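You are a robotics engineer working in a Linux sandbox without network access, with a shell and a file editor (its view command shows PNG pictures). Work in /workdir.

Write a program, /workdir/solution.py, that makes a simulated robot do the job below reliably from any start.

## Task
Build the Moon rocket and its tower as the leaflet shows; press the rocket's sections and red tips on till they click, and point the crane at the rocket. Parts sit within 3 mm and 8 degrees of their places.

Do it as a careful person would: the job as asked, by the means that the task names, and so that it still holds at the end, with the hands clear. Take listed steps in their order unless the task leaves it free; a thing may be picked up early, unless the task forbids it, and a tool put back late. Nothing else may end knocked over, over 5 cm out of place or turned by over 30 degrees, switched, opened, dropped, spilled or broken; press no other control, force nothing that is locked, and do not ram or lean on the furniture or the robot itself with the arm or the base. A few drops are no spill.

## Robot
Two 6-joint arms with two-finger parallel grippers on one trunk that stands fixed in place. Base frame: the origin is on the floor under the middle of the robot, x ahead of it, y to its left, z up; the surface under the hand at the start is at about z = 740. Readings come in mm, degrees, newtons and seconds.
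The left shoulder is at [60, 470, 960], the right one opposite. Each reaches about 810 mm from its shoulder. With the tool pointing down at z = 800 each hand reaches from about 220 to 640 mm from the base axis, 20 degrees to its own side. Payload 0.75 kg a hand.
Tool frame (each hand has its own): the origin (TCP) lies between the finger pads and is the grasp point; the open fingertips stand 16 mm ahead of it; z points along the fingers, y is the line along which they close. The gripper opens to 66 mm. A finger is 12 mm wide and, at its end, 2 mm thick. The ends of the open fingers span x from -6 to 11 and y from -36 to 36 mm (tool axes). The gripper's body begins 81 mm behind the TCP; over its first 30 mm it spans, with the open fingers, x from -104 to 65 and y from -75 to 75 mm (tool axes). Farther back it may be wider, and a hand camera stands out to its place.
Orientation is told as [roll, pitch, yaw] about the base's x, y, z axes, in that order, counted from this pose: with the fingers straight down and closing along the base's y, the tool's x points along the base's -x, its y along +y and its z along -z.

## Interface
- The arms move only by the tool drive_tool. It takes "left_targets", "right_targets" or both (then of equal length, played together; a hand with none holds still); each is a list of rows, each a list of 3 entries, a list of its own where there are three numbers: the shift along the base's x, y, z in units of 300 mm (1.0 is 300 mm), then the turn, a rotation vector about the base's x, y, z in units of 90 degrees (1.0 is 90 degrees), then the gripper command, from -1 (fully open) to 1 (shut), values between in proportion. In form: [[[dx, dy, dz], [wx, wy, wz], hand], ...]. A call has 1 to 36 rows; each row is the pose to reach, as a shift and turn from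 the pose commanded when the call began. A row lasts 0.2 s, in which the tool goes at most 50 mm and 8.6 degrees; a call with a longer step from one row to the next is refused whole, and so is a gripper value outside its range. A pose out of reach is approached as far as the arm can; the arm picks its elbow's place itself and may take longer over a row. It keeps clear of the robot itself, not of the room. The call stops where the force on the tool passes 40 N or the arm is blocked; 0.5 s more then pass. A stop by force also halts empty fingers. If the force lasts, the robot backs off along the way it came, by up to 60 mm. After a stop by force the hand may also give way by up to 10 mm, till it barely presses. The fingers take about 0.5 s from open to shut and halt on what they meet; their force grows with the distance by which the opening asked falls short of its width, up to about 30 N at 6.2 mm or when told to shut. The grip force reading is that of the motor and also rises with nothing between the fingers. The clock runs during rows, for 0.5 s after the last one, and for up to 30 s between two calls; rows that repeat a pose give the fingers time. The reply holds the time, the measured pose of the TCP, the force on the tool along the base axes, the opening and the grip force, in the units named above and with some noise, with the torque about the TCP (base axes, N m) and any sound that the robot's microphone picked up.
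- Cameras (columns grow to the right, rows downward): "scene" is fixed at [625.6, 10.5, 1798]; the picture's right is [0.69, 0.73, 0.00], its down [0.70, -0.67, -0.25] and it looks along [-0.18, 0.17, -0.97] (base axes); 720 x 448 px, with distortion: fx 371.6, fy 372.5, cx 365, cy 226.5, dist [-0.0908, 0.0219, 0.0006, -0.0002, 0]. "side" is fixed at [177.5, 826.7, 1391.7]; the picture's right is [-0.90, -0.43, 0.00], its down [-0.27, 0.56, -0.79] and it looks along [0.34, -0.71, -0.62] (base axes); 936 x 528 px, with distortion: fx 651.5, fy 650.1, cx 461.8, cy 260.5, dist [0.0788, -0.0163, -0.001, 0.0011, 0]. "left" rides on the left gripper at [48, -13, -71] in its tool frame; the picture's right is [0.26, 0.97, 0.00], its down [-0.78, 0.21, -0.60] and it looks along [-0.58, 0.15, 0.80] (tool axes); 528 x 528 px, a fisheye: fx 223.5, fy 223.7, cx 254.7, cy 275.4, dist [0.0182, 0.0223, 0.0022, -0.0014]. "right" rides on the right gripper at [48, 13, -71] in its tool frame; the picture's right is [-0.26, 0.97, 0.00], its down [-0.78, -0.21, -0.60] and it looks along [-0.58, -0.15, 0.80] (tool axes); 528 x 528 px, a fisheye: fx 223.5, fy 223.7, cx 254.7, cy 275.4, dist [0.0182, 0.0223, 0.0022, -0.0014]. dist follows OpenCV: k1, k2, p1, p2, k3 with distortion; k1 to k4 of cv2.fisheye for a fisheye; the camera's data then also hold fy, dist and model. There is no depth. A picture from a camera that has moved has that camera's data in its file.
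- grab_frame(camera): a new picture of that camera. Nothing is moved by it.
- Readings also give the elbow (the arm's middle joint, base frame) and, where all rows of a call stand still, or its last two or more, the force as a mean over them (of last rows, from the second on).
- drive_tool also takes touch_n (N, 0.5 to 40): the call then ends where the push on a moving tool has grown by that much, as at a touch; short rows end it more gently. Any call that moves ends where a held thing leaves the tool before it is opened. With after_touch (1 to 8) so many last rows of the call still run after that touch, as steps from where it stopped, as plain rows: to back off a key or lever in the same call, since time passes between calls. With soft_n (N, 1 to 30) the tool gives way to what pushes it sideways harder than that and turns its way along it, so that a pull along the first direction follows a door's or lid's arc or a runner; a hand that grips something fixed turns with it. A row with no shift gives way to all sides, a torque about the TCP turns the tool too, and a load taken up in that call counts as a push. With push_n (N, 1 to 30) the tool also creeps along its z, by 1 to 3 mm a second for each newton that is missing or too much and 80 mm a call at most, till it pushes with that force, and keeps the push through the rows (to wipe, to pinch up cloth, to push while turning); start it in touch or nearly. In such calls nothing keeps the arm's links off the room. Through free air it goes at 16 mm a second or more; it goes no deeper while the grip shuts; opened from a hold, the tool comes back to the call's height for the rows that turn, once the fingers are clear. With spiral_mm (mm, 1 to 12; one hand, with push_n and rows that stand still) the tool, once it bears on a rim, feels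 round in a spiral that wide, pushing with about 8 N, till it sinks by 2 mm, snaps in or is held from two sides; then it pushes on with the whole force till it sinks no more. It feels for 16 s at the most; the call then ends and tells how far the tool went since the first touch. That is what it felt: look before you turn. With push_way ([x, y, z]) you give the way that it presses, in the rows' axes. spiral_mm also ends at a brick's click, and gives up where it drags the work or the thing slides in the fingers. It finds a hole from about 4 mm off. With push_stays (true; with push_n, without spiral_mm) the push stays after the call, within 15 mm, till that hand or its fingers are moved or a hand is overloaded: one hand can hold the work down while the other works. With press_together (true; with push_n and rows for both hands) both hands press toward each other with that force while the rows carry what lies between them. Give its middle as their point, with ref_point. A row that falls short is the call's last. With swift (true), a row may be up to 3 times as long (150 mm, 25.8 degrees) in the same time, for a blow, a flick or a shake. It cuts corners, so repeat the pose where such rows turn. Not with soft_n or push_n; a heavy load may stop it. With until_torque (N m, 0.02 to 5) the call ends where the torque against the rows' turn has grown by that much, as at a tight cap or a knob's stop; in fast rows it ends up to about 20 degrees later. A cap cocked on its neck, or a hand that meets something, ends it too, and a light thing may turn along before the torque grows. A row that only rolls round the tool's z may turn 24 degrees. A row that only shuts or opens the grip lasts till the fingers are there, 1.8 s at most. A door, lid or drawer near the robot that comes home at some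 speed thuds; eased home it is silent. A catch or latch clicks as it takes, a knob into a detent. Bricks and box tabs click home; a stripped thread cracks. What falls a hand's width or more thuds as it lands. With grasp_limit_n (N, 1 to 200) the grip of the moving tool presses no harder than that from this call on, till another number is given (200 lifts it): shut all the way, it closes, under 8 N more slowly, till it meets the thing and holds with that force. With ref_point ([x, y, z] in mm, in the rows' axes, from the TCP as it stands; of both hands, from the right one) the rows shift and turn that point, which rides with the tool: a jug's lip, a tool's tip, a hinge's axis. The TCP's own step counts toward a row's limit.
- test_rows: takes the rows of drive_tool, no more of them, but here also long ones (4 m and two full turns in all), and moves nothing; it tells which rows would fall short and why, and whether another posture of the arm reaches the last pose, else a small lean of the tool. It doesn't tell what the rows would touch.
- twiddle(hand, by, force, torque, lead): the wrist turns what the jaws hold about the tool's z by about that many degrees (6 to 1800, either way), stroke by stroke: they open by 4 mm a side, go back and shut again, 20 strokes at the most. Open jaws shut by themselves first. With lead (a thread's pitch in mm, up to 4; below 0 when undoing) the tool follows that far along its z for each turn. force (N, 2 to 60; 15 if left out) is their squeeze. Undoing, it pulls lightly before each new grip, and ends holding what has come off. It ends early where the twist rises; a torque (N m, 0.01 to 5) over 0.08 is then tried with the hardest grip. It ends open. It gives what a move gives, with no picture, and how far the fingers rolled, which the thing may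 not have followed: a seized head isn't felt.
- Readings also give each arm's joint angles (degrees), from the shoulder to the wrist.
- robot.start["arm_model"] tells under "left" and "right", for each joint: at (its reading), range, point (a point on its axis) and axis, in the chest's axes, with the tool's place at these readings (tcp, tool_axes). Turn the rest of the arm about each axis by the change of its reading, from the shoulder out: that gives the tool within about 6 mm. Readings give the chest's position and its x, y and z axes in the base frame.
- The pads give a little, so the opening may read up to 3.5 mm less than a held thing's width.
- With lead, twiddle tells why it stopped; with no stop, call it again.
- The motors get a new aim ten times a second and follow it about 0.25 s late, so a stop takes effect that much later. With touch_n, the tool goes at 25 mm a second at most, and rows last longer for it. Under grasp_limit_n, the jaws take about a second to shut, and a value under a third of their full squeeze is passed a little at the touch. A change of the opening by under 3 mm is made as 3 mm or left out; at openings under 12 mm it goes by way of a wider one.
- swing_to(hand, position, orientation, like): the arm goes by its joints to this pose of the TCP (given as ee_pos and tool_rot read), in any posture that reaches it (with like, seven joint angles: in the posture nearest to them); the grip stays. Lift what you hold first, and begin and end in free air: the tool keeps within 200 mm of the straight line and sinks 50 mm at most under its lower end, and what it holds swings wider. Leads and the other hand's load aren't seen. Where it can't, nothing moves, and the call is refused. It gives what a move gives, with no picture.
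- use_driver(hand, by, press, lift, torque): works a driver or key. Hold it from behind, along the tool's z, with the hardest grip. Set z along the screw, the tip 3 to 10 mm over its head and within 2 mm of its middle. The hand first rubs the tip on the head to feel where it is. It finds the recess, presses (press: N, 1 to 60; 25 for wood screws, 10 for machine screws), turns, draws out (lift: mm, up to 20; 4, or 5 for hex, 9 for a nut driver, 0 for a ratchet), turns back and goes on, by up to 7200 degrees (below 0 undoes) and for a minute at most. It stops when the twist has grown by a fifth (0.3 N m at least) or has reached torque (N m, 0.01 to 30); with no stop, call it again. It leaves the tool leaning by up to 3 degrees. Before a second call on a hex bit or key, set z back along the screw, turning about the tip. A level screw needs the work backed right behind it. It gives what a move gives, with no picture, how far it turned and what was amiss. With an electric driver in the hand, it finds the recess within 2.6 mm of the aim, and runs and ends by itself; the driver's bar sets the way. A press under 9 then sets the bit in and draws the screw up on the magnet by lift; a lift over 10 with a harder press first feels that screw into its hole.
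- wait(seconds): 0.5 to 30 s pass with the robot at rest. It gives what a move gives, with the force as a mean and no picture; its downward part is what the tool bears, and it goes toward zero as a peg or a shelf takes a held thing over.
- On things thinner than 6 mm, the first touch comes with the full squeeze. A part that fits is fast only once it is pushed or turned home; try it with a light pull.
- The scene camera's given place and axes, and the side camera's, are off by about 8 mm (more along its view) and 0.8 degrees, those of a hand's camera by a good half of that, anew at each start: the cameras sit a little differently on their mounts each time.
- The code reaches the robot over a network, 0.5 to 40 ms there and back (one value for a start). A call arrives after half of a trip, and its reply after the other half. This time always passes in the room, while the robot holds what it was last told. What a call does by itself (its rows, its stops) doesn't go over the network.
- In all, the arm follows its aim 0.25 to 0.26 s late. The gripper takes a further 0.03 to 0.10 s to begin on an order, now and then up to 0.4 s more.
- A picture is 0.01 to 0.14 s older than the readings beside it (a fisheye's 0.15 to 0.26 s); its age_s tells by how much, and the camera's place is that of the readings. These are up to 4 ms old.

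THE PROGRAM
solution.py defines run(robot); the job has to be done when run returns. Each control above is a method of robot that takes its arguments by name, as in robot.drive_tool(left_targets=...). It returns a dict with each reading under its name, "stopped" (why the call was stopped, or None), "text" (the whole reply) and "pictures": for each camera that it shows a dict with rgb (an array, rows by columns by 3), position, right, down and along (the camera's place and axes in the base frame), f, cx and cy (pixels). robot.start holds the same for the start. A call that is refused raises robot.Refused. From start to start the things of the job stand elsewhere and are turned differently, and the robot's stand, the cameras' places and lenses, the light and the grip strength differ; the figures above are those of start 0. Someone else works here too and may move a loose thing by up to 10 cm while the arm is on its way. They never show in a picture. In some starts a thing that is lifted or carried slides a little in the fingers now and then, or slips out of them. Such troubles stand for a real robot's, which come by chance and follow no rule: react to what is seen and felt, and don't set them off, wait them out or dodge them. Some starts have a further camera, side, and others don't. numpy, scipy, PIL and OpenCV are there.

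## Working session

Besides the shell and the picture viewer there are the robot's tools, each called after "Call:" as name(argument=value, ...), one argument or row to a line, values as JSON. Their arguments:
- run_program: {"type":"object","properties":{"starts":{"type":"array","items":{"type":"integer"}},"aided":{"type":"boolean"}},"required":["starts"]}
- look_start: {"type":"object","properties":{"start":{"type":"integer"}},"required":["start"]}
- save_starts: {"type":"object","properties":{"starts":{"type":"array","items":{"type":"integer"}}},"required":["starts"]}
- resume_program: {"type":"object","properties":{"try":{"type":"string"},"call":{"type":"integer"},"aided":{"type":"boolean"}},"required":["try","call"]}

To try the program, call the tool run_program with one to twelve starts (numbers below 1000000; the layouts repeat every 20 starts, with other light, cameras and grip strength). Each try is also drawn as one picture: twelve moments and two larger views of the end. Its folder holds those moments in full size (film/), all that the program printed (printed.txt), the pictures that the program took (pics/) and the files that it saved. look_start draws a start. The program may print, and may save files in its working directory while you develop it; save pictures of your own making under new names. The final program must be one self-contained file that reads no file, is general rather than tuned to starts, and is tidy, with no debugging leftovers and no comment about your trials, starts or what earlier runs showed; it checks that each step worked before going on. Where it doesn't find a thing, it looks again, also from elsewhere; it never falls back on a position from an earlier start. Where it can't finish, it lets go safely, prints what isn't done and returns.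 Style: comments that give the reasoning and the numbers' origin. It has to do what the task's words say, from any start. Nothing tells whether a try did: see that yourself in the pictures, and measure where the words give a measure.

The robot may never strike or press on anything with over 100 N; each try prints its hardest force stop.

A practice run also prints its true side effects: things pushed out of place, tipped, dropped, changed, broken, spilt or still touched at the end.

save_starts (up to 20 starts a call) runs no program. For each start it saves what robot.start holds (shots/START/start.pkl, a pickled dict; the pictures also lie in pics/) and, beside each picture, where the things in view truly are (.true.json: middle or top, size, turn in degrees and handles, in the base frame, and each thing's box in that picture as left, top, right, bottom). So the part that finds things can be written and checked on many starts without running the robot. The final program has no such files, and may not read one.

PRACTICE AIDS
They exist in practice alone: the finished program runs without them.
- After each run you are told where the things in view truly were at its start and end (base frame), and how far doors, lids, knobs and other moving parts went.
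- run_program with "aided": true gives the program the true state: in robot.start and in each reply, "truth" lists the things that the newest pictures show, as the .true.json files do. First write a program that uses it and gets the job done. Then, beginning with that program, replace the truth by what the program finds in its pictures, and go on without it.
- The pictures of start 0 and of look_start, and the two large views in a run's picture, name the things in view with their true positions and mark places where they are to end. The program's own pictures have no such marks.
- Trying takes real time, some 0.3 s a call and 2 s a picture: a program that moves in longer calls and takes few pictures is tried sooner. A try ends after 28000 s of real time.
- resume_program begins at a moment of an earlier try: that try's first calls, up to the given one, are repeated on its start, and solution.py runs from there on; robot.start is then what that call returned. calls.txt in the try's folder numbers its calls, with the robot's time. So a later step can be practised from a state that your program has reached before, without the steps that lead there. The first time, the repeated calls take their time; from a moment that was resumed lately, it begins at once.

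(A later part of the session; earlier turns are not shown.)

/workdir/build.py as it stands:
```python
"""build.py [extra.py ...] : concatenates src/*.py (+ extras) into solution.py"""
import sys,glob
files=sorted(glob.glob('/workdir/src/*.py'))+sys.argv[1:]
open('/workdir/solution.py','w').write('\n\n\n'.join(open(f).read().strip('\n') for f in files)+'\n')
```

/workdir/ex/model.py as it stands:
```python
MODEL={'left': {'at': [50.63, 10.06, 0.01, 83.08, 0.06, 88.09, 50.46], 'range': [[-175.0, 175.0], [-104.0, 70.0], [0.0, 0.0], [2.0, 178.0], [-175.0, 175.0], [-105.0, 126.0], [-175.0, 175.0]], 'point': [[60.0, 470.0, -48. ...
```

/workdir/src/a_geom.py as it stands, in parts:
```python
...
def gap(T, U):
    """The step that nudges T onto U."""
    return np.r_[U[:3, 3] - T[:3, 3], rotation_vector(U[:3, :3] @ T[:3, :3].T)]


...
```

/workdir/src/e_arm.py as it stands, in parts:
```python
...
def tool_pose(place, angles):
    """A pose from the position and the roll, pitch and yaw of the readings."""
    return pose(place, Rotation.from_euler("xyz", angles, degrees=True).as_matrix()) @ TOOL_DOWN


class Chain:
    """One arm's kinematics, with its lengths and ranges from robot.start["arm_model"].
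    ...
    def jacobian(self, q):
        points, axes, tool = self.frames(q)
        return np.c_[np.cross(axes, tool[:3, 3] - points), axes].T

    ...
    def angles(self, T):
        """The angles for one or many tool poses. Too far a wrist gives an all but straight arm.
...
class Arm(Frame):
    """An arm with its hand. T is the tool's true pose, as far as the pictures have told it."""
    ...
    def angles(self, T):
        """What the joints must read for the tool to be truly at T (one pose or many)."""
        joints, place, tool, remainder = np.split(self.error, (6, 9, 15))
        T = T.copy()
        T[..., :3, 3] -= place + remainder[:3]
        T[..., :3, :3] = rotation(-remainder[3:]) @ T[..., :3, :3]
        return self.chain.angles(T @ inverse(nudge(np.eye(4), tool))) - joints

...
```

```bash
cd /workdir; cat > ex/x0.py <<'E'
np.set_printoptions(precision=1,suppress=True)
class Hand:
    def __init__(s,robot,hand,ref=(0,0)):
        s.robot,s.hand=robot,hand; s.ch=Chain(MODEL[hand],np.array([0,0,960.])); s.now=np.zeros(6); s.trim=np.zeros(6)
        s.T0=s.T(robot.start); J=s.ch.jacobian(s.ch.angles(s.T0)); s.C=J@(-J[2]/Arm.STIFFNESS); s.ref=np.array(ref,float); s.e=np.zeros(6); s.log=[]
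    def T(s,r): return tool_pose(r[s.hand+'_ee_pos'],r[s.hand+'_tool_rot'])
    def go(s,f,rows=(.33,.67,1,1),gain=.8,grip=1,say=True):
        goal=f*s.C+s.trim; d=goal-s.now; s.now=goal
        r=s.robot.drive_tool(**{s.hand+'_targets':[[list(d[:3]*k/300),list(np.degrees(d[3:])*k/90),grip] for k in rows]})
        s.e=gap(s.T0,s.T(r)); s.trim[:2]-=(s.e[:2]-s.ref)*gain
        s.heard=' '.join(l for l in r['text'].splitlines() if l.startswith('heard'))
        if say or s.heard: print(f,s.e[:3],np.degrees(s.e[3:]),np.array(r[s.hand+'_wrist_force']),r['stopped'] or '',s.heard)
        return s.heard
    def aim(s,x,y): d=np.array([x,y])-s.ref; s.ref+=d; s.trim[:2]+=d
E
cat > ex/x1.py <<'E'
def run(robot):
    h=Hand(robot,'left',(1,0))
    for f in (10,18,24): h.go(f,say=False)
    for x in (3,5,7,7,4,1):
        h.aim(x,1-x); 
        if h.go(24): return
    for y in (2,4,6,6,3,0):
        h.aim(1+y,y)
        if h.go(24): return
    for k in range(6):
        h.trim[5]+=np.radians(2)
        if h.go(24): return
E
python build.py ex/model.py ex/x0.py ex/x1.py; for r in 012_start0 012_start2 016_start21 016_start22 016_start25 015_start21; do echo $r; awk '/TAKE/{n=$4} /heard/{h=$0; sub(/.*heard:/,"",h); getline; sub(/.*part/,"",$0); print n,h,$0}' runs/$r/log.txt | grep -v tip | cut -c1-110; done
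```

```text
012_start0
first  snap']  [-1.6  0.4  1.5  0.2 -0.2  0.2] F [ 3.5 -1.8 15.9] w 48.3
ring  snap']  [-0.6  0.9  0.1  0.3  0.   0.4] F [ 5.8 -4.2 22.4] w 49.0
second  snap']  [-0.   0.8 -0.   0.7  0.  -0.4] F [ 6.3 -2.5 18.3] w 47.9
third  snap, pop']  [-2.7  1.6 -0.1  0.6  0.  -0.2] F [ 5.5 -2.3 23.5] w 33.3
third  snap']  [-2.1  0.9 -0.1  0.4 -0.2 -0.1] F [ 3.2 -1.8  4.1]
capsule  snap']  [ 0.3  0.8 -0.   0.4  0.1  0.2] F [-2.9  0.8 16.4] w 23.5
escape  snap']  [-0.7  1.3 -0.4 -0.4 -0.3 -0.1] F [ 3.6 -2.4  9.1] w 13.3
012_start2
first  snap']  [ 0.3 -0.8  0.1 -0.2 -0.1 -0.7] F [ 0.   0.3 18.3] w 48.6
ring  snap']  [-0.9 -0.1  0.4 -0.2 -0.1 -0.5] F [ 2.5 -3.7 20.2] w 48.4
second  snap']  [-0.2 -0.6  0.7  0.1 -0.4  0. ] F [ 1.5  2.5 19.7] w 48.0
third  snap']  [ 0.4 -0.3  0.2 -0.4  0.2  0.1] F [ 0.9  1.8 16.5] w 33.7
capsule  snap']  [-0.6 -0.2  0.4  0.4 -0.6  0.1] F [ 2.9  1.6 23.8] w 23.3
escape  snap']  [-1.5 -0.5  0.7  0.2  0.2  0.3] F [ 0.1 -0.6 15.6] w 13.4
016_start21
first  snap']  [-0.1  0.2  1.3 -0.1  0.2  0.9] F [-0.6 -0.8 17.1] w 48.6
ring  snap']  357   662     pressing  F [ 3.4 -4.6 24.4] w 23.6
second  snap']  [ 0.3 -1.1  1.7  0.2  0.7 -0.7] F [ 0.4 -0.6 20.4] w 48.3
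third  snap']  [ 0.3 -0.7  0.8 -0.2  0.   0.6] F [ 0.9  1.6 17.4] w 33.8
capsule  snap, pop']  [-4.3  4.5  1.   0.9  0.9  0.1] F [ 3.6 -4.3 18.3] w 23.6
escape  snap']  [-1.8 -2.2  0.6 -0.4  0.3  0.2] F [-1.2 -2.8 12.4] w 13.7
016_start22
first  snap']  [-0.3 -1.1  1.2 -0.4 -0.1  0. ] F [ 2.7 -4.5 23.8] w 48.3
ring  snap']  [-1.   0.1  1.3 -0.3  0.1 -0.3] F [ 3.7 -4.7 19.5] w 48.9
second  snap, pop']  [-3.9 -6.5  1.9 -1.   0.1  0.4] F [ 2.7  3.9 23.1] w 48.1
second  snap']  [-4.6 -6.2  2.1 -0.7  0.1  0.4] F [4.6 6.8 2.2]
third  snap, pop']  [-0.6 -1.6  0.5 -0.2 -0.2  0.2] F [ 1.9  2.3 20.1] w 33.8
capsule  snap']  [-0.1 -0.9  0.5 -0.9  0.3 -0.5] F [-1.  -1.8 17. ] w 23.5
escape  snap']  [-2.9 -3.5  0.9 -0.1  1.1 -0.7] F [ 4.4  5.5 16.4] w 13.4
crane  thud']  [-3.1  1.8  6.1  0.4  0.5 -0.1] F [ 2.9 -2.4 -1.1]
016_start25
first  snap']  [-0.9  1.   0.2  0.3  0.   0.3] F [ 1.1 -3.6 14.2] w 48.6
ring  snap']  [-0.2  0.6  0.9 -0.1  0.6  0.8] F [-0.2  1.  22.1] w 49.0
second  snap, pop']  [-1.2 -1.7  0.7 -0.1 -0.2  0.7] F [ 0.3  2.3 18.4] w 48.1
second  snap']  [-1.2 -1.7  0.7 -0.1 -0.3  0.6] F [3.8 2.7 3. ]
third  snap, pop']  [-1.2 -1.6  0.3 -0.4  0.2 -0.4] F [ 1.1  1.6 20.1] w 33.4
capsule  snap']  [-1.7 -1.6  0.9  0.1  0.5  0.2] F [ 2.3  2.6 18.9] w 23.4
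escape  snap']  [-1.6 -1.5  1.3  0.2 -0.1 -0.2] F [ 2.4  3.7 13.3] w 13.8
015_start21
first  snap']  [ 0.8  0.6  0.8  0.4 -0.3 -0.1] F [-0.3  0.3 21.5] w 49.0
```

Call:
resume_program(
  try="016_start22",
  call=340,
)

```text
start 22: the program ran to its end; ended at 629 s after 21 calls; force stops 0; side effects: rk first is still touched; rk ring is still touched; picture: runs/027_start22/film.png
truly, at the start (base frame, mm): launch pad middle [420.0, 47.0, 758.0], turned 136.0 degrees; tail section middle [390.0, 395.0, 765.0], turned -93.0 degrees; red tail fin middle [282.0, 389.0, 761.0], turned -93.0 degrees; red tail fin middle [277.0, 294.0, 761.0], turned -93.0 degrees; red tail fin middle [324.0, 387.0, 761.0], turned -93.0 degrees; red tail fin middle [319.0, 292.0, 761.0], turned -93.0 degrees; strap-on booster middle [482.0, 316.0, 797.0], turned -93.0 degrees; tower section middle [485.0, -230.0, 800.0], turned -90.0 degrees; strap-on booster middle [479.0, 256.0, 797.0], turned -93.0 degrees; tower section middle [485.0, -290.0, 800.0], turned -90.0 degrees; yellow crane middle [395.0, -282.0, 759.0], turned -38.0 degrees; first stage middle [482.0, 391.0, 788.0], turned -93.0 degrees; black interstage ring middle [298.0, -153.0, 756.0], turned -90.0 degrees; second stage middle [482.0, -153.0, 776.0], turned -90.0 degrees; third stage middle [390.0, -145.0, 767.0], turned -90.0 degrees; silver capsule middle [298.0, -227.0, 761.0], turned -90.0 degrees
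truly, at the end (base frame, mm): launch pad middle [420.0, 47.0, 758.0], turned 136.0 degrees; tail section middle [391.0, 76.0, 784.0], turned -89.0 degrees; red tail fin middle [351.0, 75.0, 779.0], turned -179.0 degrees; red tail fin middle [392.0, 35.0, 779.0], turned -90.0 degrees; red tail fin middle [391.0, 117.0, 779.0], turned 90.0 degrees; red tail fin middle [433.0, 76.0, 779.0], turned 1.0 degrees; strap-on booster middle [423.0, 44.0, 815.0], turned -111.0 degrees; tower section middle [485.0, -230.0, 800.0], turned -90.0 degrees; strap-on booster middle [359.0, 106.0, 815.0], turned -113.0 degrees; tower section middle [485.0, -290.0, 800.0], turned -90.0 degrees; yellow crane middle [395.0, -282.0, 759.0], turned -38.0 degrees; first stage middle [392.0, 77.0, 841.0], turned -85.0 degrees; black interstage ring middle [392.0, 78.0, 889.0], turned -73.0 degrees; second stage middle [482.0, -153.0, 776.0], turned -90.0 degrees; third stage middle [390.0, -145.0, 767.0], turned -90.0 degrees; silver capsule middle [298.0, -227.0, 761.0], turned -90.0 degrees
24 [ 0.7 -0.9 -0.7] [ 0.1  0.2 -0.1] [-1.   0.5 22.4]  
24 [ 1.5 -1.6 -0.7] [ 0.4  0.4 -0.5] [-5.8  6.9 25.6]  
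24 [ 4.3 -5.3 -0.1] [ 0.4  1.1 -0.6] [-7.2  7.6 26.3]  
24 [ 5.1 -6.3  0.2] [ 0.6  1.2 -0.8] [-9.1 10.2 27.8]  
24 [ 5.2 -6.4  0.2] [ 0.5  1.2 -0.8] [-3.5  3.5 29. ]  
24 [ 3.4 -3.1 -0.7] [ 0.3  0.7 -0.8] [-0.7  0.5 28.2]  
24 [ 2.1 -1.7 -1.3] [ 0.2  0.6 -0.9] [ 2.4 -5.  24.9]  
24 [ 1.8 -0.6 -1.2] [-0.   0.4 -1.2] [ 3.7 -8.  21.8]  
24 [ 1.5  0.7 -1.2] [-0.2  0.5 -1.6] [ 0.9 -9.4 23.3]  
24 [ 2.1  2.  -1.1] [-0.3  0.7 -2. ] [-2.3 -8.2 23.4]  
24 [ 2.3  2.5 -1.1] [-0.2  0.8 -2. ] [-2.4 -7.  22.8]  
24 [ 2.5  2.7 -0.9] [-0.2  0.8 -1.9] [-1.5 -6.8 22.4]  
24 [ 3.6  1.8 -1.1] [-0.4  1.  -0. ] [-3.  -6.7 25. ]  
24 [ 3.1  0.7 -1.5] [-0.4  0.7  1.8] [-0.7 -5.6 24.9]  
24 [ 3.   1.  -1.5] [-0.4  1.   3.8] [ 0.8 -7.9 23.3]  
24 [ 2.5  1.2 -1.4] [-0.4  1.   5.9] [ 1.3 -7.7 23.6]  
24 [ 2.5  1.2 -1.4] [-0.7  1.   7.9] [ 0.2 -5.7 23.7]  
24 [ 2.1  1.1 -1.4] [-0.8  0.8 10.1] [ 1.7 -5.9 22.5]
```

```bash
cd /workdir; awk '($1>=296 && $1<=308)||($1>=349 && $1<=360)||($1>=452 && $1<=476)' runs/016_start21/log.txt | cut -c1-210 | sed 's/look .* arm/look/'
```

```text
 296   561   look [-0.1  0.1  0.1] | tip 1.00/89 [-0.2  0.1 -1.   0.   0.   0. ]  LOST ['green tray']
 297   562   move [ 0.4 -0.6  0.6]  F [-0.3  1.1 -1.5]
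 298   565   grip 9 -> 9.5 0.0 [0.3 0.1 2.8]
 299   566     pressing  F [0.2 0.3 0.5] w 9.5
 300   568     pressing  F [ 1.2 -2.4  4.9] w 8.7
 301   570     pressing  F [ 1.2 -1.4 11.9] w 9.1
 302   571     pressing  F [-0.7 -0.5 13.6] w 9.9
 303   573     pressing  F [ 2.  -3.4 20.5] w 10.3
 304         !! ['heard: snap']
 304   574     pressing  F [ 0.2  0.  22.4] w 10.6
 305         !! ['stopped in row 6 (left hand): the held thing left the tool; the commanded pose is now the measured one']
 305   577   pressed (5, 10, 16, 21, 26, 30, 34, 37)  F [ 1.2 -1.8  0.4]
 306   578   grip 42.0 -> 42.2 0.2 [-0.2  0.6 -0.3]
 307   579   move [ 2.1 -1.3 13. ]  F [ 0.4  0.4 -2.8]
 307   579  CONFIRM
 308   579   look [ 0.4 -0.1  0.2] | tip 1.00/75 [-0.9 -0.1 -2.4 -0.3  0.6 -0. ]  LOST ['green tray']
 308   579  RELOCATE
 349   649   grip 22.5 -> 23.2 2.5 [ 1.8 -0.6  2.9]
 350   651     pressing  F [-1.1 -0.3 -0.7] w 23.2
 351   652     pressing  F [ 1.  -2.4  2.9] w 23.2
 352   654     pressing  F [ 0.3 -1.   4.5] w 23.6
 353   655     pressing  F [ 2.2 -3.9 10. ] w 23.6
 354   657     pressing  F [ 1.3 -3.7 14.6] w 23.6
 355   658     pressing  F [ 3.3 -6.4 19. ] w 23.6
 356   660     pressing  F [ 3.  -5.6 21.7] w 23.6
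 357         !! ['heard: snap']
 357   662     pressing  F [ 3.4 -4.6 24.4] w 23.6
 358   663   pressed (5, 10, 16, 21, 26, 30, 34, 37)  F [ 0.4 -1.6 -0.1]
 359   665   grip 66.0 -> 66.1 0.1 [-0.5 -0.5  0.1]
 360   666   move [-0.  -0.7 -0.1]  F [-0.2 -0.5 -2.7]
 360   666  CONFIRM
 452   835   pressed [8] part [-1.4 -3.   6.4 -0.3  0.1  0.3] F [ 1.6  2.5 -0.4]
 453   837   move [-0.5  0.3 -1.3] part [-0.5  0.3 12.5 -0.  -0.1  0.3] F [-4.1 -6.2 -2.2]
 454   837   look [ 0.1  0.2 -0.2] | capsule 0.96/114 [ 0.1  0.  -0.3  0.1 -0.1  0.1] | third 0.60/21 [-0.   0.2  0.   0.   0.  -0. ] part [-0.  -1.  12.1 -0.1  0.1  0.3] 
 455   838   move [-0.3  0.5  0.4] part [-0.3  0.4 11.7 -0.1  0.   0.2] F [3.  1.7 2. ]
 456   840   move [-0.9  0.4  0.5] part [-1.   0.5  5.4  0.2  0.1  0.1] F [3.2 5.  1. ]
 457   841     pressing part [-2.4 -0.7  4.   0.1  0.2  0.2] F [3.5 4.7 2.6] w 23.9
 458   843   pressed [4, 8] part [-2.2 -1.   3.7 -0.   0.1  0.3] F [2.8 4.3 0.4]
 459   844     pressing part [-4.  -3.1 -0.4 -0.5  0.5  0.4] F [1.6 3.7 6. ] w 23.9
 460   846     pressing part [-3.9 -3.6 -0.5 -0.5  0.3  0.4] F [ 2.1  2.1 11.6] w 23.9
 461   847     pressing part [-5.3 -4.9 -1.7 -0.8  0.5  0.5] F [ 2.2  4.3 14.9] w 23.9
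 462   849     pressing part [-5.5 -6.1 -5.3 -1.4  0.7  0.6] F [ 3.5  3.4 18.7] w 23.9
 463   851   pressed (10, 16, 21, 26, 30, 34, 37) part [-5.9 -5.9 -4.6 -1.1  0.8  0.6] F [2.7 3.3 1.2]
 464   852   grip 41.0 -> 40.7 0.0 [ 0.4 -0.9 -0.8]
 464   852  PUSH_ON_SHOULDER
 465   854   move [-0.4 -0.3 -1.8]  F [-3.2 -4.7 -2.4]
 466   854   look [0.2 0.4 0.7] | capsule 0.95/99 [ 2.  -0.6  0.1  0.   0.   0. ]  
 467   856   move [-0.1 -0.1 -1.3]  F [5.  6.  1.1]
 468   858   grip 5.5 -> 5.7 25.9 [-2.2  0.   0.4]
 469   860     pressing  F [4.4 4.9 4. ] w 5.7
 470         !! ['stopped in row 5 (right hand): the held thing left the tool; the commanded pose is now the measured one']
 471   863   pressed (5, 10, 16, 21, 26, 30, 34, 37)  F [ 1.2  0.7 -2.7]
 472   864   grip 41.0 -> 40.7 0.0 [0.4 0.3 3.3]
 473   866   move [ 0.1  0.5 14.8]  F [-3.8 -5.5 -2. ]
 473   866  CONFIRM
 474   866   look [-0.  -0.2  0.4] | capsule 0.92/82 [ 1.  -0.2  1.3 -0.7 -0.  -0. ]  
 474       MISHAP the capsule isn't home
```

```bash
cd /workdir; awk '($1>=516 && $1<=596)' runs/016_start21/log.txt | cut -c1-210 | sed 's/look .* arm/look/' | grep -v pressed | head -64
```

```text
 517   951  travel right [ 374.   32. 1066.] [-0.4  0.7 -0.3] q [ 55.  25.  60.  10.  62. 161.] bias [ 0.   0.  -0.1 -0.1  0.2  0. ]
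 518   951   look [ 1.2  1.3 -0.2] | escape 0.81/51 [ 0.7  0.2 -0.9  0.1  0.4  0. ] | capsule 1.00/9 [ 0.3 -0.1 -0.   0.   0.  -0. ] part [ 1.1  0.7 31.8 -0.1  0.2  0.5] 
 519   953   move [-0.  -0.5 -0.7] part [-0.1 -0.5  9.9 -0.3  0.1  0.1] F [4.3 6.3 1. ]
 520   953   look [ 0.   0.2 -0.3] | escape 0.83/51 [ 0.2 -0.   0.   0.1  0.6  0. ] | capsule 0.92/19 [ 0.2  0.  -0.   0.   0.  -0. ] part [ 0.3 -1.5  9.1  0.2 -0.1  0.2] 
 521   954   move [-0.4 -0.3 -0.4] part [-0.5 -0.3  9.6 -0.1 -0.   0.3] F [-4.2 -5.5 -1.3]
 522   956   move [0.6 0.1 1.4] part [ 0.6  0.1  5.   0.  -0.1 -0.3] F [2.5 3.  2.1]
 523   957     pressing part [ 1.  -0.2  3.4  0.  -0.1 -0.7] F [2.9 2.5 4.4] w 13.7
 525   960   move [-0.1 -0.4 -4.3] part [-0.1 -0.4  8.2 -0.1  0.1 -0.4] F [-2.8 -3.7 -2.1]
 526   960   look [-0.2  0.4 -0.1] | escape 0.80/47 [ 0.2  0.  -0.3  0.1  0.4  0. ] | capsule 0.87/17 [ 0.   0.3 -0.   0.   0.   0. ] part [ 0.2 -1.6  7.8  0.3  0.  -0.5] 
 527   962   move [-0.4 -0.3  0.1] part [-0.4 -0.3 10.2  0.1 -0.1 -0.3] F [-2.8 -4.4 -1.2]
 528   963   move [ 0.1 -0.1  1.1] part [ 0.2 -0.1  4.7 -0.  -0.2 -0.2] F [1.  0.8 1.4]
 529   965     pressing part [ 0.1  0.4  3.6  0.1 -0.  -0.1] F [1.4 1.6 6.1] w 13.7
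 530   966     pressing part [-0.3 -0.3  3.4 -0.1  0.1 -0. ] F [0.8 0.2 9.8] w 13.7
 532   973   stir 1 part [-0.6 -0.1  3.6 -0.4  0.1 -0.1] F [2.8 5.7 5. ]
 533   975     pressing part [-1.3 -1.6  3.6 -0.7  0.3 -0. ] F [1.4 2.  5.8] w 13.7
 535   981   stir 1.8 part [-1.2 -1.1  3.7 -0.3  0.2 -0. ] F [3.4 5.2 4.8]
 536   983     pressing part [-2.5 -2.2  3.6 -0.5  0.4 -0. ] F [0.8 3.5 6.1] w 13.7
 538   986   move [-0.3 -0.3 -0. ] part [-0.3 -0.3 12.6 -0.1  0.   0. ] F [-3.7 -5.7 -2.3]
 539   986   look [ 0.3 -0.2 -0.2] | escape 0.86/43 [-0.  -0.1 -0.1  0.1 -0.1  0.1] | capsule 0.78/18 [-0.1 -0.2  0.   0.   0.  -0. ] part [ 0.3 -2.  12.1 -0.2  0.2 -0.1] 
 540   987   move [0.5 0.  0.7] part [ 0.6 -0.  10.8 -0.  -0.1 -0.1] F [ 0.4 -0.6  2.9]
 541   989   move [0.3 1.4 0.2] part [ 0.3  1.5  3.8  0.4 -0.  -0. ] F [3.5 4.9 4.4]
 542   991     pressing part [ 0.2  2.   3.7  0.6 -0.1  0.1] F [1.1 0.9 5.3] w 13.7
 543   992     pressing part [-0.1  1.5  3.5  0.5 -0.1  0.1] F [ 2.8  3.  10.5] w 13.7
 545   999   stir 1.2 part [-2.2 -0.5  3.6 -0.4  0.3  0.2] F [3.9 5.2 4.8]
 546  1000     pressing part [-2.9 -2.2  3.6 -0.6  0.3  0.3] F [2.6 4.8 6.4] w 13.7
 548  1007   stir 2.2 part [-1.1 -0.6  3.8 -0.5  0.2 -0.1] F [3.2 6.1 4.9]
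 549  1009     pressing part [-2.2 -2.4  3.4 -0.6  0.4 -0.1] F [1.6 3.1 6.2] w 13.7
 551  1012   move [-0.2 -0.1 -0.4] part [-0.3 -0.1 12.2 -0.1  0.3  0. ] F [-4.4 -5.3 -2.4]
 552  1012   look [ 0.2 -0.  -0.1] | escape 0.83/43 [ 0.1 -0.  -0.   0.1  0.4  0.1] | capsule 0.86/16 [ 0.2 -0.1  0.   0.   0.  -0. ] part [ 0.6 -1.3 11.7  0.2  0.3  0. ] 
 553  1013   move [0.3 0.8 2. ] part [ 0.3  0.9 12.1  0.3  0.1  0.1] F [ 0.4 -0.2  2. ]
 554  1014   move [-1.1 -0.2 -1.4] part [-1.1 -0.3  8.7 -0.3  0.1  0.2] F [4.  5.4 1.5]
 555  1015   move [ 0.9  0.4 -0.1] part [ 1.   0.4 10.   0.2 -0.2 -0.1] F [2.4 4.2 1.2]
 556  1017   move [ 0.   0.6 -0. ] part [ 0.1  0.6  3.6  0.2 -0.1  0.1] F [3.8 4.4 4.1]
 557  1018     pressing part [ 0.5  0.6  3.5  0.3 -0.3  0. ] F [2.2 2.7 6.5] w 13.7
 558  1020     pressing part [-0.7  0.2  3.1  0.3 -0.1  0.2] F [1.4 4.1 9.9] w 13.7
 560  1027   stir 0.8 part [-1.7 -0.8  3.7 -0.4  0.3 -0. ] F [3.8 4.5 4.4]
 561  1028     pressing part [-1.9 -2.   3.3 -0.6  0.2 -0. ] F [3.1 4.2 6.5] w 13.7
 563  1035   stir 1.5 part [-1.3 -0.7  3.6 -0.6  0.2  0.1] F [3.6 5.5 4.4]
 564  1036     pressing part [-2.3 -2.2  3.5 -0.7  0.3  0. ] F [2.8 4.4 6.6] w 13.7
 566  1043   stir 2.8 part [-0.9 -1.4  3.4 -0.3  0.2 -0. ] F [3.7 5.9 6.2]
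 567  1045     pressing part [-2.5 -3.2  3.4 -0.4  0.5  0. ] F [3.  4.4 7.5] w 13.7
 569  1048   move [-0.9 -0.  -1. ] part [-1.1 -0.  11.5 -0.1  0.5  0.2] F [-3.7 -5.6 -1. ]
 570  1048   look [-0.1  0.1 -0.1] | escape 0.79/43 [-0.  -0.1  0.1  0.1  0.1  0.1] | capsule 0.91/16 [-0.1  0.1  0.   0.   0.   0. ] part [-0.9 -1.4 10.5 -0.1  0.5  0.1] 
 571  1049   move [0.2 0.6 0.2] part [ 0.2  0.7 10.3  0.2  0.1  0.1] F [-0.5 -1.4  0.7]
 572  1051   move [-1.   0.1 -0.2] part [-1.   0.1  3.4 -0.3 -0.2  0.1] F [4.5 4.2 1.8]
 573  1052     pressing part [-2.  -0.8  3.4 -0.3 -0.4  0.1] F [3.8 4.9 4.8] w 13.7
 574  1054     pressing part [-2.8 -1.8  3.5 -0.6 -0.2  0.2] F [1.6 1.7 5.5] w 13.7
 576  1061   stir 1.2 part [-1.5 -1.6  3.4 -0.3  0.2 -0.1] F [3.2 6.3 5.9]
 577  1062     pressing part [-2.3 -3.9  3.  -0.7  0.1 -0.2] F [2.1 3.6 6.5] w 13.7
 579  1069   stir 2 part [-1.2 -1.7  3.3 -0.4  0.5 -0.1] F [2.  6.5 5.6]
 580  1070     pressing part [-2.7 -3.5  3.2 -0.5  0.7 -0.1] F [2.3 5.  7.2] w 13.7
 582  1077   stir 3.5 part [-0.8 -1.8  3.2 -0.3  0.1  0. ] F [2.9 5.6 5.9]
 583  1079     pressing part [-2.2 -3.3  3.2 -0.4  0.4  0. ] F [2.7 6.2 7.2] w 13.7
 585  1082   move [-0.4 -0.6 -0.6] part [-0.5 -0.6 11.9 -0.1  0.3 -0.3] F [-3.  -4.9 -1.9]
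 586  1082   look [-0.2 -0.  -0.1] | escape 0.85/41 [ 0.  -0.   0.1  0.1  0.4  0.1] | capsule 0.84/19 [0.  0.1 0.  0.  0.  0. ] part [-0.1 -1.9 11.1  0.3  0.3 -0.3] 
 587  1083   move [-1.3  0.4 -1.1] part [-1.3  0.3  9.  -0.3 -0.1  0. ] F [-2.8 -5.2 -2.1]
 588  1084   move [0.2 0.3 0.3] part [ 0.2  0.3 10.4  0.1 -0.   0. ] F [-0.2 -0.8 -0.4]
 589  1086   move [ 0.6  0.6 -0.3] part [ 0.6  0.7  3.4  0.4 -0.  -0.1] F [3.4 5.4 3.7]
 590  1088     pressing part [-0.1 -0.4  2.9  0.2  0.  -0.1] F [ 1.1  1.5 11. ] w 13.7
 591         !! ['heard: snap']
 591  1089     pressing part [-1.8 -2.2  0.6 -0.4  0.3  0.2] F [-1.2 -2.8 12.4] w 13.7
 593  1093   grip 30.8 -> 30.8 0.0 [-0.   0.   0.1]
 594  1096   move [ 0.7 -0.7 -0.3]  F [-1.  -1.6  0.2]
 594  1096  CONFIRM
```

```bash
cd /workdir && wc -l src/* && cat build.py && cat src/a_geom.py src/b_solids.py
```

```text
   121 src/a_geom.py
   183 src/b_solids.py
   104 src/c_models.py
   237 src/d_vision.py
   191 src/e_arm.py
   124 src/f_rig.py
   267 src/g_plan.py
   171 src/h_find.py
    31 src/i_steps.py
   242 src/j_survey.py
   316 src/k_build.py
  1987 total
"""build.py [extra.py ...] : concatenates src/*.py (+ extras) into solution.py"""
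import sys,glob
files=sorted(glob.glob('/workdir/src/*.py'))+sys.argv[1:]
open('/workdir/solution.py','w').write('\n\n\n'.join(open(f).read().strip('\n') for f in files)+'\n')
import contextlib
import functools
import itertools

import cv2
import numpy as np
from scipy.ndimage import gaussian_filter1d
from scipy.optimize import least_squares
from scipy.spatial import ConvexHull
from scipy.spatial.transform import Rotation


# ------------------------------------------------------------------ poses
# A pose is a 4 x 4 matrix; lengths are in mm, angles in degrees unless noted.

def pose(place=(0, 0, 0), axes=None):
    T = np.eye(4)
    T[:3, 3] = place
    if axes is not None:
        T[:3, :3] = axes
    return T


def shift(x=0.0, y=0.0, z=0.0):
    return pose((x, y, z))


def rotation(vector):
    """The matrix of a rotation vector in radians."""
    return cv2.Rodrigues(np.asarray(vector, float))[0]


def rotation_vector(matrix):
    return Rotation.from_matrix(matrix).as_rotvec()


def turn(axis, angle):
    return pose(axes=rotation(np.eye(3)["xyz".index(axis)] * np.radians(angle)))


def upright(x, y, z, yaw=0.0):
    return shift(x, y, z) @ turn("z", yaw)


def inverse(T):
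    return pose(-T[:3, :3].T @ T[:3, 3], T[:3, :3].T)


def apply(T, points):
    return np.asarray(points, float) @ T[:3, :3].T + T[:3, 3]


def nudge(T, step):
    """Shifts a pose by step[:3] and turns it about its origin by step[3:] (radians, outer axes)."""
    return pose(T[:3, 3] + step[:3], rotation(step[3:]) @ T[:3, :3])


def gap(T, U):
    """The step that nudges T onto U."""
    return np.r_[U[:3, 3] - T[:3, 3], rotation_vector(U[:3, :3] @ T[:3, :3].T)]


def norm(v):
    return np.linalg.norm(v, axis=-1)


def unit(v):
    return v / (norm(v)[..., None] + 1e-12)


def bearing(v):
    return np.degrees(np.arctan2(v[1], v[0]))


def yaw_of(T):
    return bearing(T[:2, 0])


def lean_of(T):
    return np.degrees(np.arccos(np.clip(T[2, 2], -1, 1)))


def wrap(angle, period=360.0):
    return (angle + period / 2) % period - period / 2


def spread(x=0.0, y=0.0, z=0.0, roll=0.0, pitch=0.0, yaw=0.0):
    """Standard deviations (mm, degrees) as a matrix whose columns are the free steps of a pose."""
    sigma = np.r_[x, y, z, np.radians([roll, pitch, yaw])]
    return np.diag(sigma)[:, sigma > 0]


def spread_about(pivot, T, *sigmas):
    """The spread of a pose T that may shift along and turn about the axes of another pose."""
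    steps = np.kron(np.eye(2), pivot[:3, :3]) @ spread(*sigmas)
    steps[:3] += np.cross(steps[3:].T, T[:3, 3] - pivot[:3, 3]).T
    return steps


class Frame:
    """Something with a pose T, which may ride on a parent."""

    def __init__(self, T, parent=None):
        self.parent = parent
        self.T = T

    @property
    def T(self):
        return self.local if self.parent is None else self.parent.T @ self.local

    @T.setter
    def T(self, T):
        self.local = T if self.parent is None else inverse(self.parent.T) @ T

    def attach(self, parent):
        T = self.T
        self.parent = parent
        self.T = T

    def rides(self, other):
        return self is other or (self.parent is not None and self.parent.rides(other))
# ------------------------------------------------------------------ solids
# Things are modelled as convex solids. Rays cast at them tell which edges a
# camera sees and what colours lie on both sides of each edge.

# Typical colours (RGB) in the pictures, and how far a picture may differ from them: red plastic is
# glossy, bare metal mirrors its surroundings, and past the table anything may be behind an edge.
PAINTS = {
    "wood": (215, 183, 138, 1.3), "green": (110, 145, 112, 1), "blue": (92, 122, 165, 1),
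    "grey": (152, 155, 152, 1), "slate": (92, 91, 88, 1.3), "white": (220, 216, 195, 1),
    "black": (45, 44, 42, 2), "red": (165, 62, 46, 2), "orange": (200, 112, 50, 1.5),
    "yellow": (220, 188, 72, 1.3), "steel": (190, 190, 185, 1.5), "mirror": (120, 120, 115, 3),
    "hand": (32, 29, 24, 1.5), "slot": (60, 65, 60, 2), "lattice": (110, 52, 46, 2),
    "unknown": (170, 160, 145, 3),
}
PAINT = {name: index for index, name in enumerate(PAINTS)}
PAINT_LOG = np.log(np.array([paint[:3] for paint in PAINTS.values()]) + 6)
PAINT_SLACK = np.array([paint[3] for paint in PAINTS.values()], float)
# Highlights bleach a strong colour, so the stronger a hue is the more it varies.
HUE_SLACK = 0.1 * PAINT_SLACK + 0.45 * norm(PAINT_LOG - PAINT_LOG.mean(1, keepdims=True))
STEP, DARK_LINE, YELLOW_LINE = range(3)


def segment(a, b, spacing=1.5):
    """Points along a straight edge, with their tangents."""
    a, b = np.asarray(a, float), np.asarray(b, float)
    count = max(1, int(round(norm(b - a) / spacing)))
    along = (np.arange(count)[:, None] + 0.5) / count
    return a + along * (b - a), np.tile(unit(b - a), (count, 1))


def circle(x, y, z, radius, spacing=1.5):
    count = max(12, 4 * int(round(radius * np.pi / 2 / spacing)))
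    angle = (np.arange(count) + 0.5) * 2 * np.pi / count
    cos, sin = np.cos(angle), np.sin(angle)
    return np.c_[x + radius * cos, y + radius * sin, z + 0 * cos], np.c_[-sin, cos, 0 * cos]


class Cone:
    """An upright cylinder or cone frustum."""

    def __init__(self, z0, z1, r0, r1, paint, top=None, x=0.0, y=0.0):
        self.z0, self.z1, self.r0, self.r1 = z0, z1, r0, r1
        self.slope = (r1 - r0) / (z1 - z0)
        self.axis = np.array([x, y, 0.0])
        self.paint, self.top = PAINT[paint], PAINT[top or paint]
        self.creases = [circle(x, y, z0, r0), circle(x, y, z1, r1)]
        self.corners = np.vstack([points for points, _ in self.creases])

    def edges(self, eye):
        x, y, z = eye - self.axis
        cos = (self.r0 + self.slope * (z - self.z0)) / (np.hypot(x, y) + 1e-9)
        if abs(cos) >= 1:
            return self.creases
        angles = np.arctan2(y, x) + np.array([-1, 1]) * np.arccos(cos)
        return self.creases + [
            segment(self.axis + (self.r0 * c, self.r0 * s, self.z0), self.axis + (self.r1 * c, self.r1 * s, self.z1))
            for c, s in zip(np.cos(angles), np.sin(angles))]

    def hit(self, eye, rays):
        """Distance (inf for a miss), surface normal and paint where each ray enters."""
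        eye = eye - self.axis
        dz = np.where(abs(rays[:, 2]) < 1e-9, 1e-9, rays[:, 2])
        ends = np.sort(np.c_[(self.z0 - eye[2]) / dz, (self.z1 - eye[2]) / dz])
        radius, growth = self.r0 + self.slope * (eye[2] - self.z0), self.slope * dz
        a = rays[:, 0] ** 2 + rays[:, 1] ** 2 - growth ** 2 + 1e-12
        b = rays[:, :2] @ eye[:2] - radius * growth
        square = b * b - a * (eye[:2] @ eye[:2] - radius ** 2)
        root = np.sqrt(np.maximum(square, 0))
        # A ray steeper than the wall (a < 0) crosses it only once.
        enter = np.where((a > 0) | (growth > 0), (-b - root) / a, -np.inf)
        leave = np.where((a > 0) | (growth < 0), (-b + root) / a, np.inf)
        flat = ends[:, 0] > enter
        depth = np.maximum(enter, ends[:, 0])
        normal = np.c_[unit(eye[:2] + depth[:, None] * rays[:, :2]), np.full(len(rays), -self.slope)]
        normal = np.where(flat[:, None], np.outer(-np.sign(dz), (0, 0, 1)), unit(normal))
        met = (square > 0) & (depth > 0) & (depth < np.minimum(leave, ends[:, 1]))
        return np.where(met, depth, np.inf), normal, np.where(flat, self.top, self.paint)

    def distance(self, points):
        """A lower bound of the distance from the solid; negative inside."""
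        z = points[:, 2]
        wall = norm(points[:, :2] - self.axis[:2]) - self.r0 - self.slope * (np.clip(z, self.z0, self.z1) - self.z0)
        return np.maximum(wall / np.hypot(1, self.slope), np.maximum(self.z0 - z, z - self.z1))


class Hull:
    """The convex hull of some corners."""

    def __init__(self, corners, paint, top=None):
        self.corners = np.array(corners, float)
        hull = ConvexHull(self.corners)
        self.planes = hull.equations[np.unique(hull.equations.round(5), axis=0, return_index=True)[1]]
        self.paints = np.where(self.planes[:, 2] > 0.7, PAINT[top or paint], PAINT[paint])
        creases = {tuple(sorted(np.delete(face, k)))
                   for i, face in enumerate(hull.simplices) for k, j in enumerate(hull.neighbors[i])
                   if hull.equations[i, :3] @ hull.equations[j, :3] < 0.999}
        self.creases = [segment(*self.corners[list(pair)]) for pair in sorted(creases)]

    def edges(self, eye):
        return self.creases

    def hit(self, eye, rays):
        height = self.planes[:, :3] @ eye + self.planes[:, 3]
        rate = rays @ self.planes[:, :3].T + 1e-12
        cross = -height / rate
        enter = np.where(rate < 0, cross, -np.inf)
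        face, depth = enter.argmax(1), enter.max(1)
        met = (depth > 0) & (depth < np.where(rate > 0, cross, np.inf).min(1))
        return np.where(met, depth, np.inf), self.planes[face, :3], self.paints[face]

    def distance(self, points):
        return (points @ self.planes[:, :3].T + self.planes[:, 3]).max(1)


def box(x0, x1, y0, y1, z0, z1, paint, top=None, yaw=0.0):
    return Hull(apply(turn("z", yaw), list(itertools.product((x0, x1), (y0, y1), (z0, z1)))), paint, top)


def lathe(*rings):
    """Cones through rings (z, radius, paint of the wall below this ring[, paint of its top])."""
    return [Cone(low[0], high[0], low[1], high[1], *high[2:])
            for low, high in zip(rings, rings[1:]) if high[0] > low[0]]


class Shape:
    """Solids, and painted lines on them as (points, tangents, kind).

    Of a rounded shape only the outline counts, since its own creases show no sharp edges.
    doubt is how far (mm) an edge of the true thing may seem to lie from the model's."""

    def __init__(self, solids, lines=(), rounded=False, doubt=0.1):
        self.solids, self.lines, self.rounded, self.doubt = solids, list(lines), rounded, doubt
        corners = np.vstack([solid.corners for solid in solids])
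        self.low, self.high = corners.min(0), corners.max(0)
        self.middle = (self.low + self.high) / 2
        self.radius, self.radius_xy = norm(corners - self.middle).max(), norm(corners[:, :2]).max()

    def distance(self, points):
        return np.min([solid.distance(points) for solid in self.solids], axis=0)

    def skin(self, spacing):
        """Points that cover the surface, about spacing apart."""
        found = []
        for solid in self.solids:
            ranges = zip(solid.corners.min(0), solid.corners.max(0))
            grid = np.array(list(itertools.product(*(np.linspace(a, b, 2 + int((b - a) / spacing)) for a, b in ranges))))
            depth = solid.distance(grid)
            found.append(grid[(depth < 0.01) & (depth > -0.7 * spacing)])
            found += [points[::int(spacing / 1.5)] for points, _ in solid.creases]
        found = np.vstack(found)
        return found[np.unique(np.round(found * 1.5 / spacing), axis=0, return_index=True)[1]]


class Body(Frame):
    """A shape at a pose."""

    def __init__(self, name, shape, T, parent=None):
        super().__init__(T, parent)
        self.name, self.shape = name, shape

    def distance(self, points):
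        return self.shape.distance(apply(inverse(self.T), points))


def cast(bodies, eye, rays):
    """For each ray the first thing met: distance, body index (-1: the table or beyond), normal, paint."""
    table = np.where(rays[:, 2] < -1e-3, (TABLE_Z - eye[2]) / np.minimum(rays[:, 2], -1e-3), 1e4)
    depth, index = table + 2, np.full(len(rays), -1)
    normal = np.tile((0.0, 0.0, 1.0), (len(rays), 1))
    paint = np.where(table < 450, PAINT["wood"], PAINT["unknown"])
    for i, body in enumerate(bodies):
        T = body.T
        local_eye, axes, middle = apply(inverse(T), eye), T[:3, :3], apply(T, body.shape.middle) - eye
        near = np.flatnonzero(middle @ middle - np.maximum(rays @ middle, 0) ** 2 < body.shape.radius ** 2)
        local_rays = rays[near] @ axes
        for solid in body.shape.solids if len(near) else ():
            d, n, p = solid.hit(local_eye, local_rays)
            first = d < depth[near]
            at = near[first]
            depth[at], index[at], normal[at], paint[at] = d[first], i, n[first] @ axes.T, p[first]
    return depth, index, normal, paint
```

```bash
cd /workdir && cat src/c_models.py
```

```text
# ------------------------------------------------------------------ the kit
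# Dimensions are measured from pictures of the kit. A part's origin is the middle of its foot.

TABLE_Z, TRAY_FLOOR, PAD_TOP = 740.0, 4.0, 22.0
WORK_AREA = (200.0, -650.0), (800.0, 650.0)  # the corners of what the arms can reach of the table
ROCKET_X, TOWER_X, BOOSTER_OFFSET = 40.0, -75.0, 44.5  # along the pad's length
FIN_RADIUS = 41.2  # from the rocket's axis to the middle of a fin whose rail is in its slot


def round_peg(z0, z1, radius, bevel=0.8):
    return lathe((z0, radius), (z1 - bevel, radius, "white"), (z1, radius - bevel, "white"))


def square_peg(z0, z1, half, paint, place=np.eye(4)):
    rings = (half, z0), (half, z1 - 1), (half - 1, z1)
    return Hull(apply(place, [(a * r, b * r, z) for a in (-1, 1) for b in (-1, 1) for r, z in rings]), paint)


def pad_shape():
    z = PAD_TOP
    solids = [box(-114, 114, -74.3, 74.3, 0, z, "slate", "grey"), Cone(z, z + 0.02, 36.7, 36.7, "slate", x=ROCKET_X),
              Hull(apply(upright(ROCKET_X, 0, z, 45), box(-9.1, 9.1, -9.1, 9.1, 0, 9.9, "white").corners), "white"),
              box(TOWER_X - 7, TOWER_X + 7, -7, 7, z, z + 11.9, "white")]
    solids += [Cone(z, z + 11.9, 5.9, 5.9, "white", x=ROCKET_X + side * BOOSTER_OFFSET) for side in (-1, 1)]
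    lines = [(*circle(ROCKET_X, 0, z, 65.8), YELLOW_LINE)]
    lines += [(*segment((k * 230 / 12, -71, z), (k * 230 / 12, 71, z), 4), DARK_LINE) for k in range(-5, 6)]
    lines += [(*segment((-111, k * 150 / 8, z), (111, k * 150 / 8, z), 4), DARK_LINE) for k in range(-3, 4)]
    return Shape(solids, lines, doubt=0.25)


def tray_shape(paint):
    solids = [box(-136, 136, -106, 106, 0.6, TRAY_FLOOR, paint)]
    for yaw, (out, along) in zip((0, 90, 180, 270), ((140, 110), (110, 140)) * 2):
        rim = (out - 0.6, 0.5), (out - 0.2, 8.6), (out - 3.5, 8.6), (out - 5, 0.5)
        solids.append(Hull(apply(turn("z", yaw), [(x, side * (along - 11), z) for x, z in rim for side in (-1, 1)]), paint))
    return Shape(solids, rounded=True, doubt=0.7)


def leaflet_shape():
    """A card that faces its -x and leans back by 22 degrees against a prop."""
    return Shape([Hull([(x, y, z) for y in (-215, 215) for x, z in ((0, 0), (111, 275), (150, 0))], "white")])


def stand_shape():
    """The plate that both arms are bolted to."""
    return Shape([box(-400, 185, -650, 650, 700, 835, "unknown")])


def tail_shape():
    """The four T-slots are drawn as dark inlays."""
    solids = lathe((0, 30.1), (32.2, 30.1, "mirror"), (34.2, 28.1, "mirror", "white")) + round_peg(34.2, 43.1, 12.1)
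    neck = [(x, y, z) for y in (-2.33, 2.33) for x, z in ((18.4, 0), (30.12, 0), (30.12, 32.2), (28.1, 34.22), (18.4, 34.22))]
    for yaw in (0, 90, 180, 270):
        solids += [box(13.8, 18.4, -4.3, 4.3, 33, 34.22, "slot", yaw=yaw), Hull(apply(turn("z", yaw), neck), "slot")]
    return Shape(solids)


def fin_shape():
    plate = [(x, y, z) for y in (-1.9, 1.9) for x, z in ((-23.1, 0), (27.1, 0), (27.1, 16.9), (5.2, 33.2), (-23.1, 33.2))]
    return Shape([Hull(plate, "red"), box(-27.1, -23.1, -3.9, 3.9, 0, 33.2, "red")])


def tower_shape():
    return Shape([box(-13.2, 13.2, -13.2, 13.2, z0, z1, paint)
                  for z0, z1, paint in ((0, 14, "red"), (14, 97.3, "lattice"), (97.3, 100.2, "red"))]
                 + [square_peg(100.2, 112, 6.9, "red")])


def crane_shape():
    return Shape([box(-13, 13, -13, 13, 0, 29.8, "yellow"), box(-29.9, -13, -8.8, 8.8, 14.4, 28.5, "grey"),
                  box(13, 79.3, -4.2, 4.2, 20.4, 29, "yellow")])


def finger_shapes(side):
    """The blade and the knuckle of a finger, from its inner face at the tip; side is the sign of its y."""
    def blade(z):
        back = 16 - z
        return [(x, side * y, z) for x in (7.4 + 0.198 * back, -2.4 - 0.354 * back)
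                for y in (0.25 + 0.095 * back, 2.2 + 0.428 * back)]

    knuckle = [(x, side * y, z) for y in (5.5, 31)
               for x, z in ((19, -37), (29, -43), (31, -53), (26, -63), (22, -85), (-26, -85), (-30, -54), (10, -54))]
    return Shape([Hull(blade(16) + blade(-55), "hand")], rounded=True), Shape([Hull(knuckle, "hand")])


FINGERS = {side: finger_shapes(side) for side in (-1, 1)}
SHAPES = {
    "tail": tail_shape(),
    "fin": fin_shape(),
    "first": Shape(lathe((0, 25.1), (75.7, 25.1, "white"), (80.4, 25.1, "mirror", "white")) + round_peg(80.4, 89.3, 11.9)),
    "booster": Shape(lathe((0, 13), (12.6, 13, "mirror"), (99.1, 13, "white")) + round_peg(99.1, 106.9, 7),
                     [(*circle(0, 0, z, 13), DARK_LINE) for z in (35.6, 59.7, 83.8)]),
    "tip": Shape(lathe((0, 13), *((z, r, "red") for z, r in ((7, 13), (13, 12.5), (19, 11.1), (24.5, 9.1), (28.5, 6.7),
                                                              (32, 4), (34.5, 1)))), rounded=True),
    "ring": Shape(lathe((0, 25.1), (16.2, 25.1, "black", "slate")) + round_peg(16.2, 25.2, 12.1)),
    "second": Shape(lathe((0, 25.1), (8.6, 25.1, "white"), (13.2, 25.1, "orange"), (44.4, 25.1, "white"), (56.6, 17.6, "white"))
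                    + round_peg(56.6, 65.4, 9)),
    "third": Shape(lathe((0, 17.5), (7, 17.5, "black"), (28.1, 17.5, "white"), (39.6, 12.6, "white")) + round_peg(39.6, 47.4, 7),
                   [(*circle(0, 0, 25.9, 17.5), DARK_LINE)]),
    "capsule": Shape(lathe((0, 12.5), (17.6, 12.5, "mirror"), (27.3, 7.4, "mirror", "steel")) + round_peg(27.3, 33.9, 3.7, 0.5)),
    "escape": Shape(lathe((0, 7.4), (11.2, 7.4, "orange")) + lathe((11.2, 5.8), (23.9, 5.8, "white"), (32.5, 1.2, "orange"))),
    "tower": tower_shape(),
    "crane": crane_shape(),
}
```

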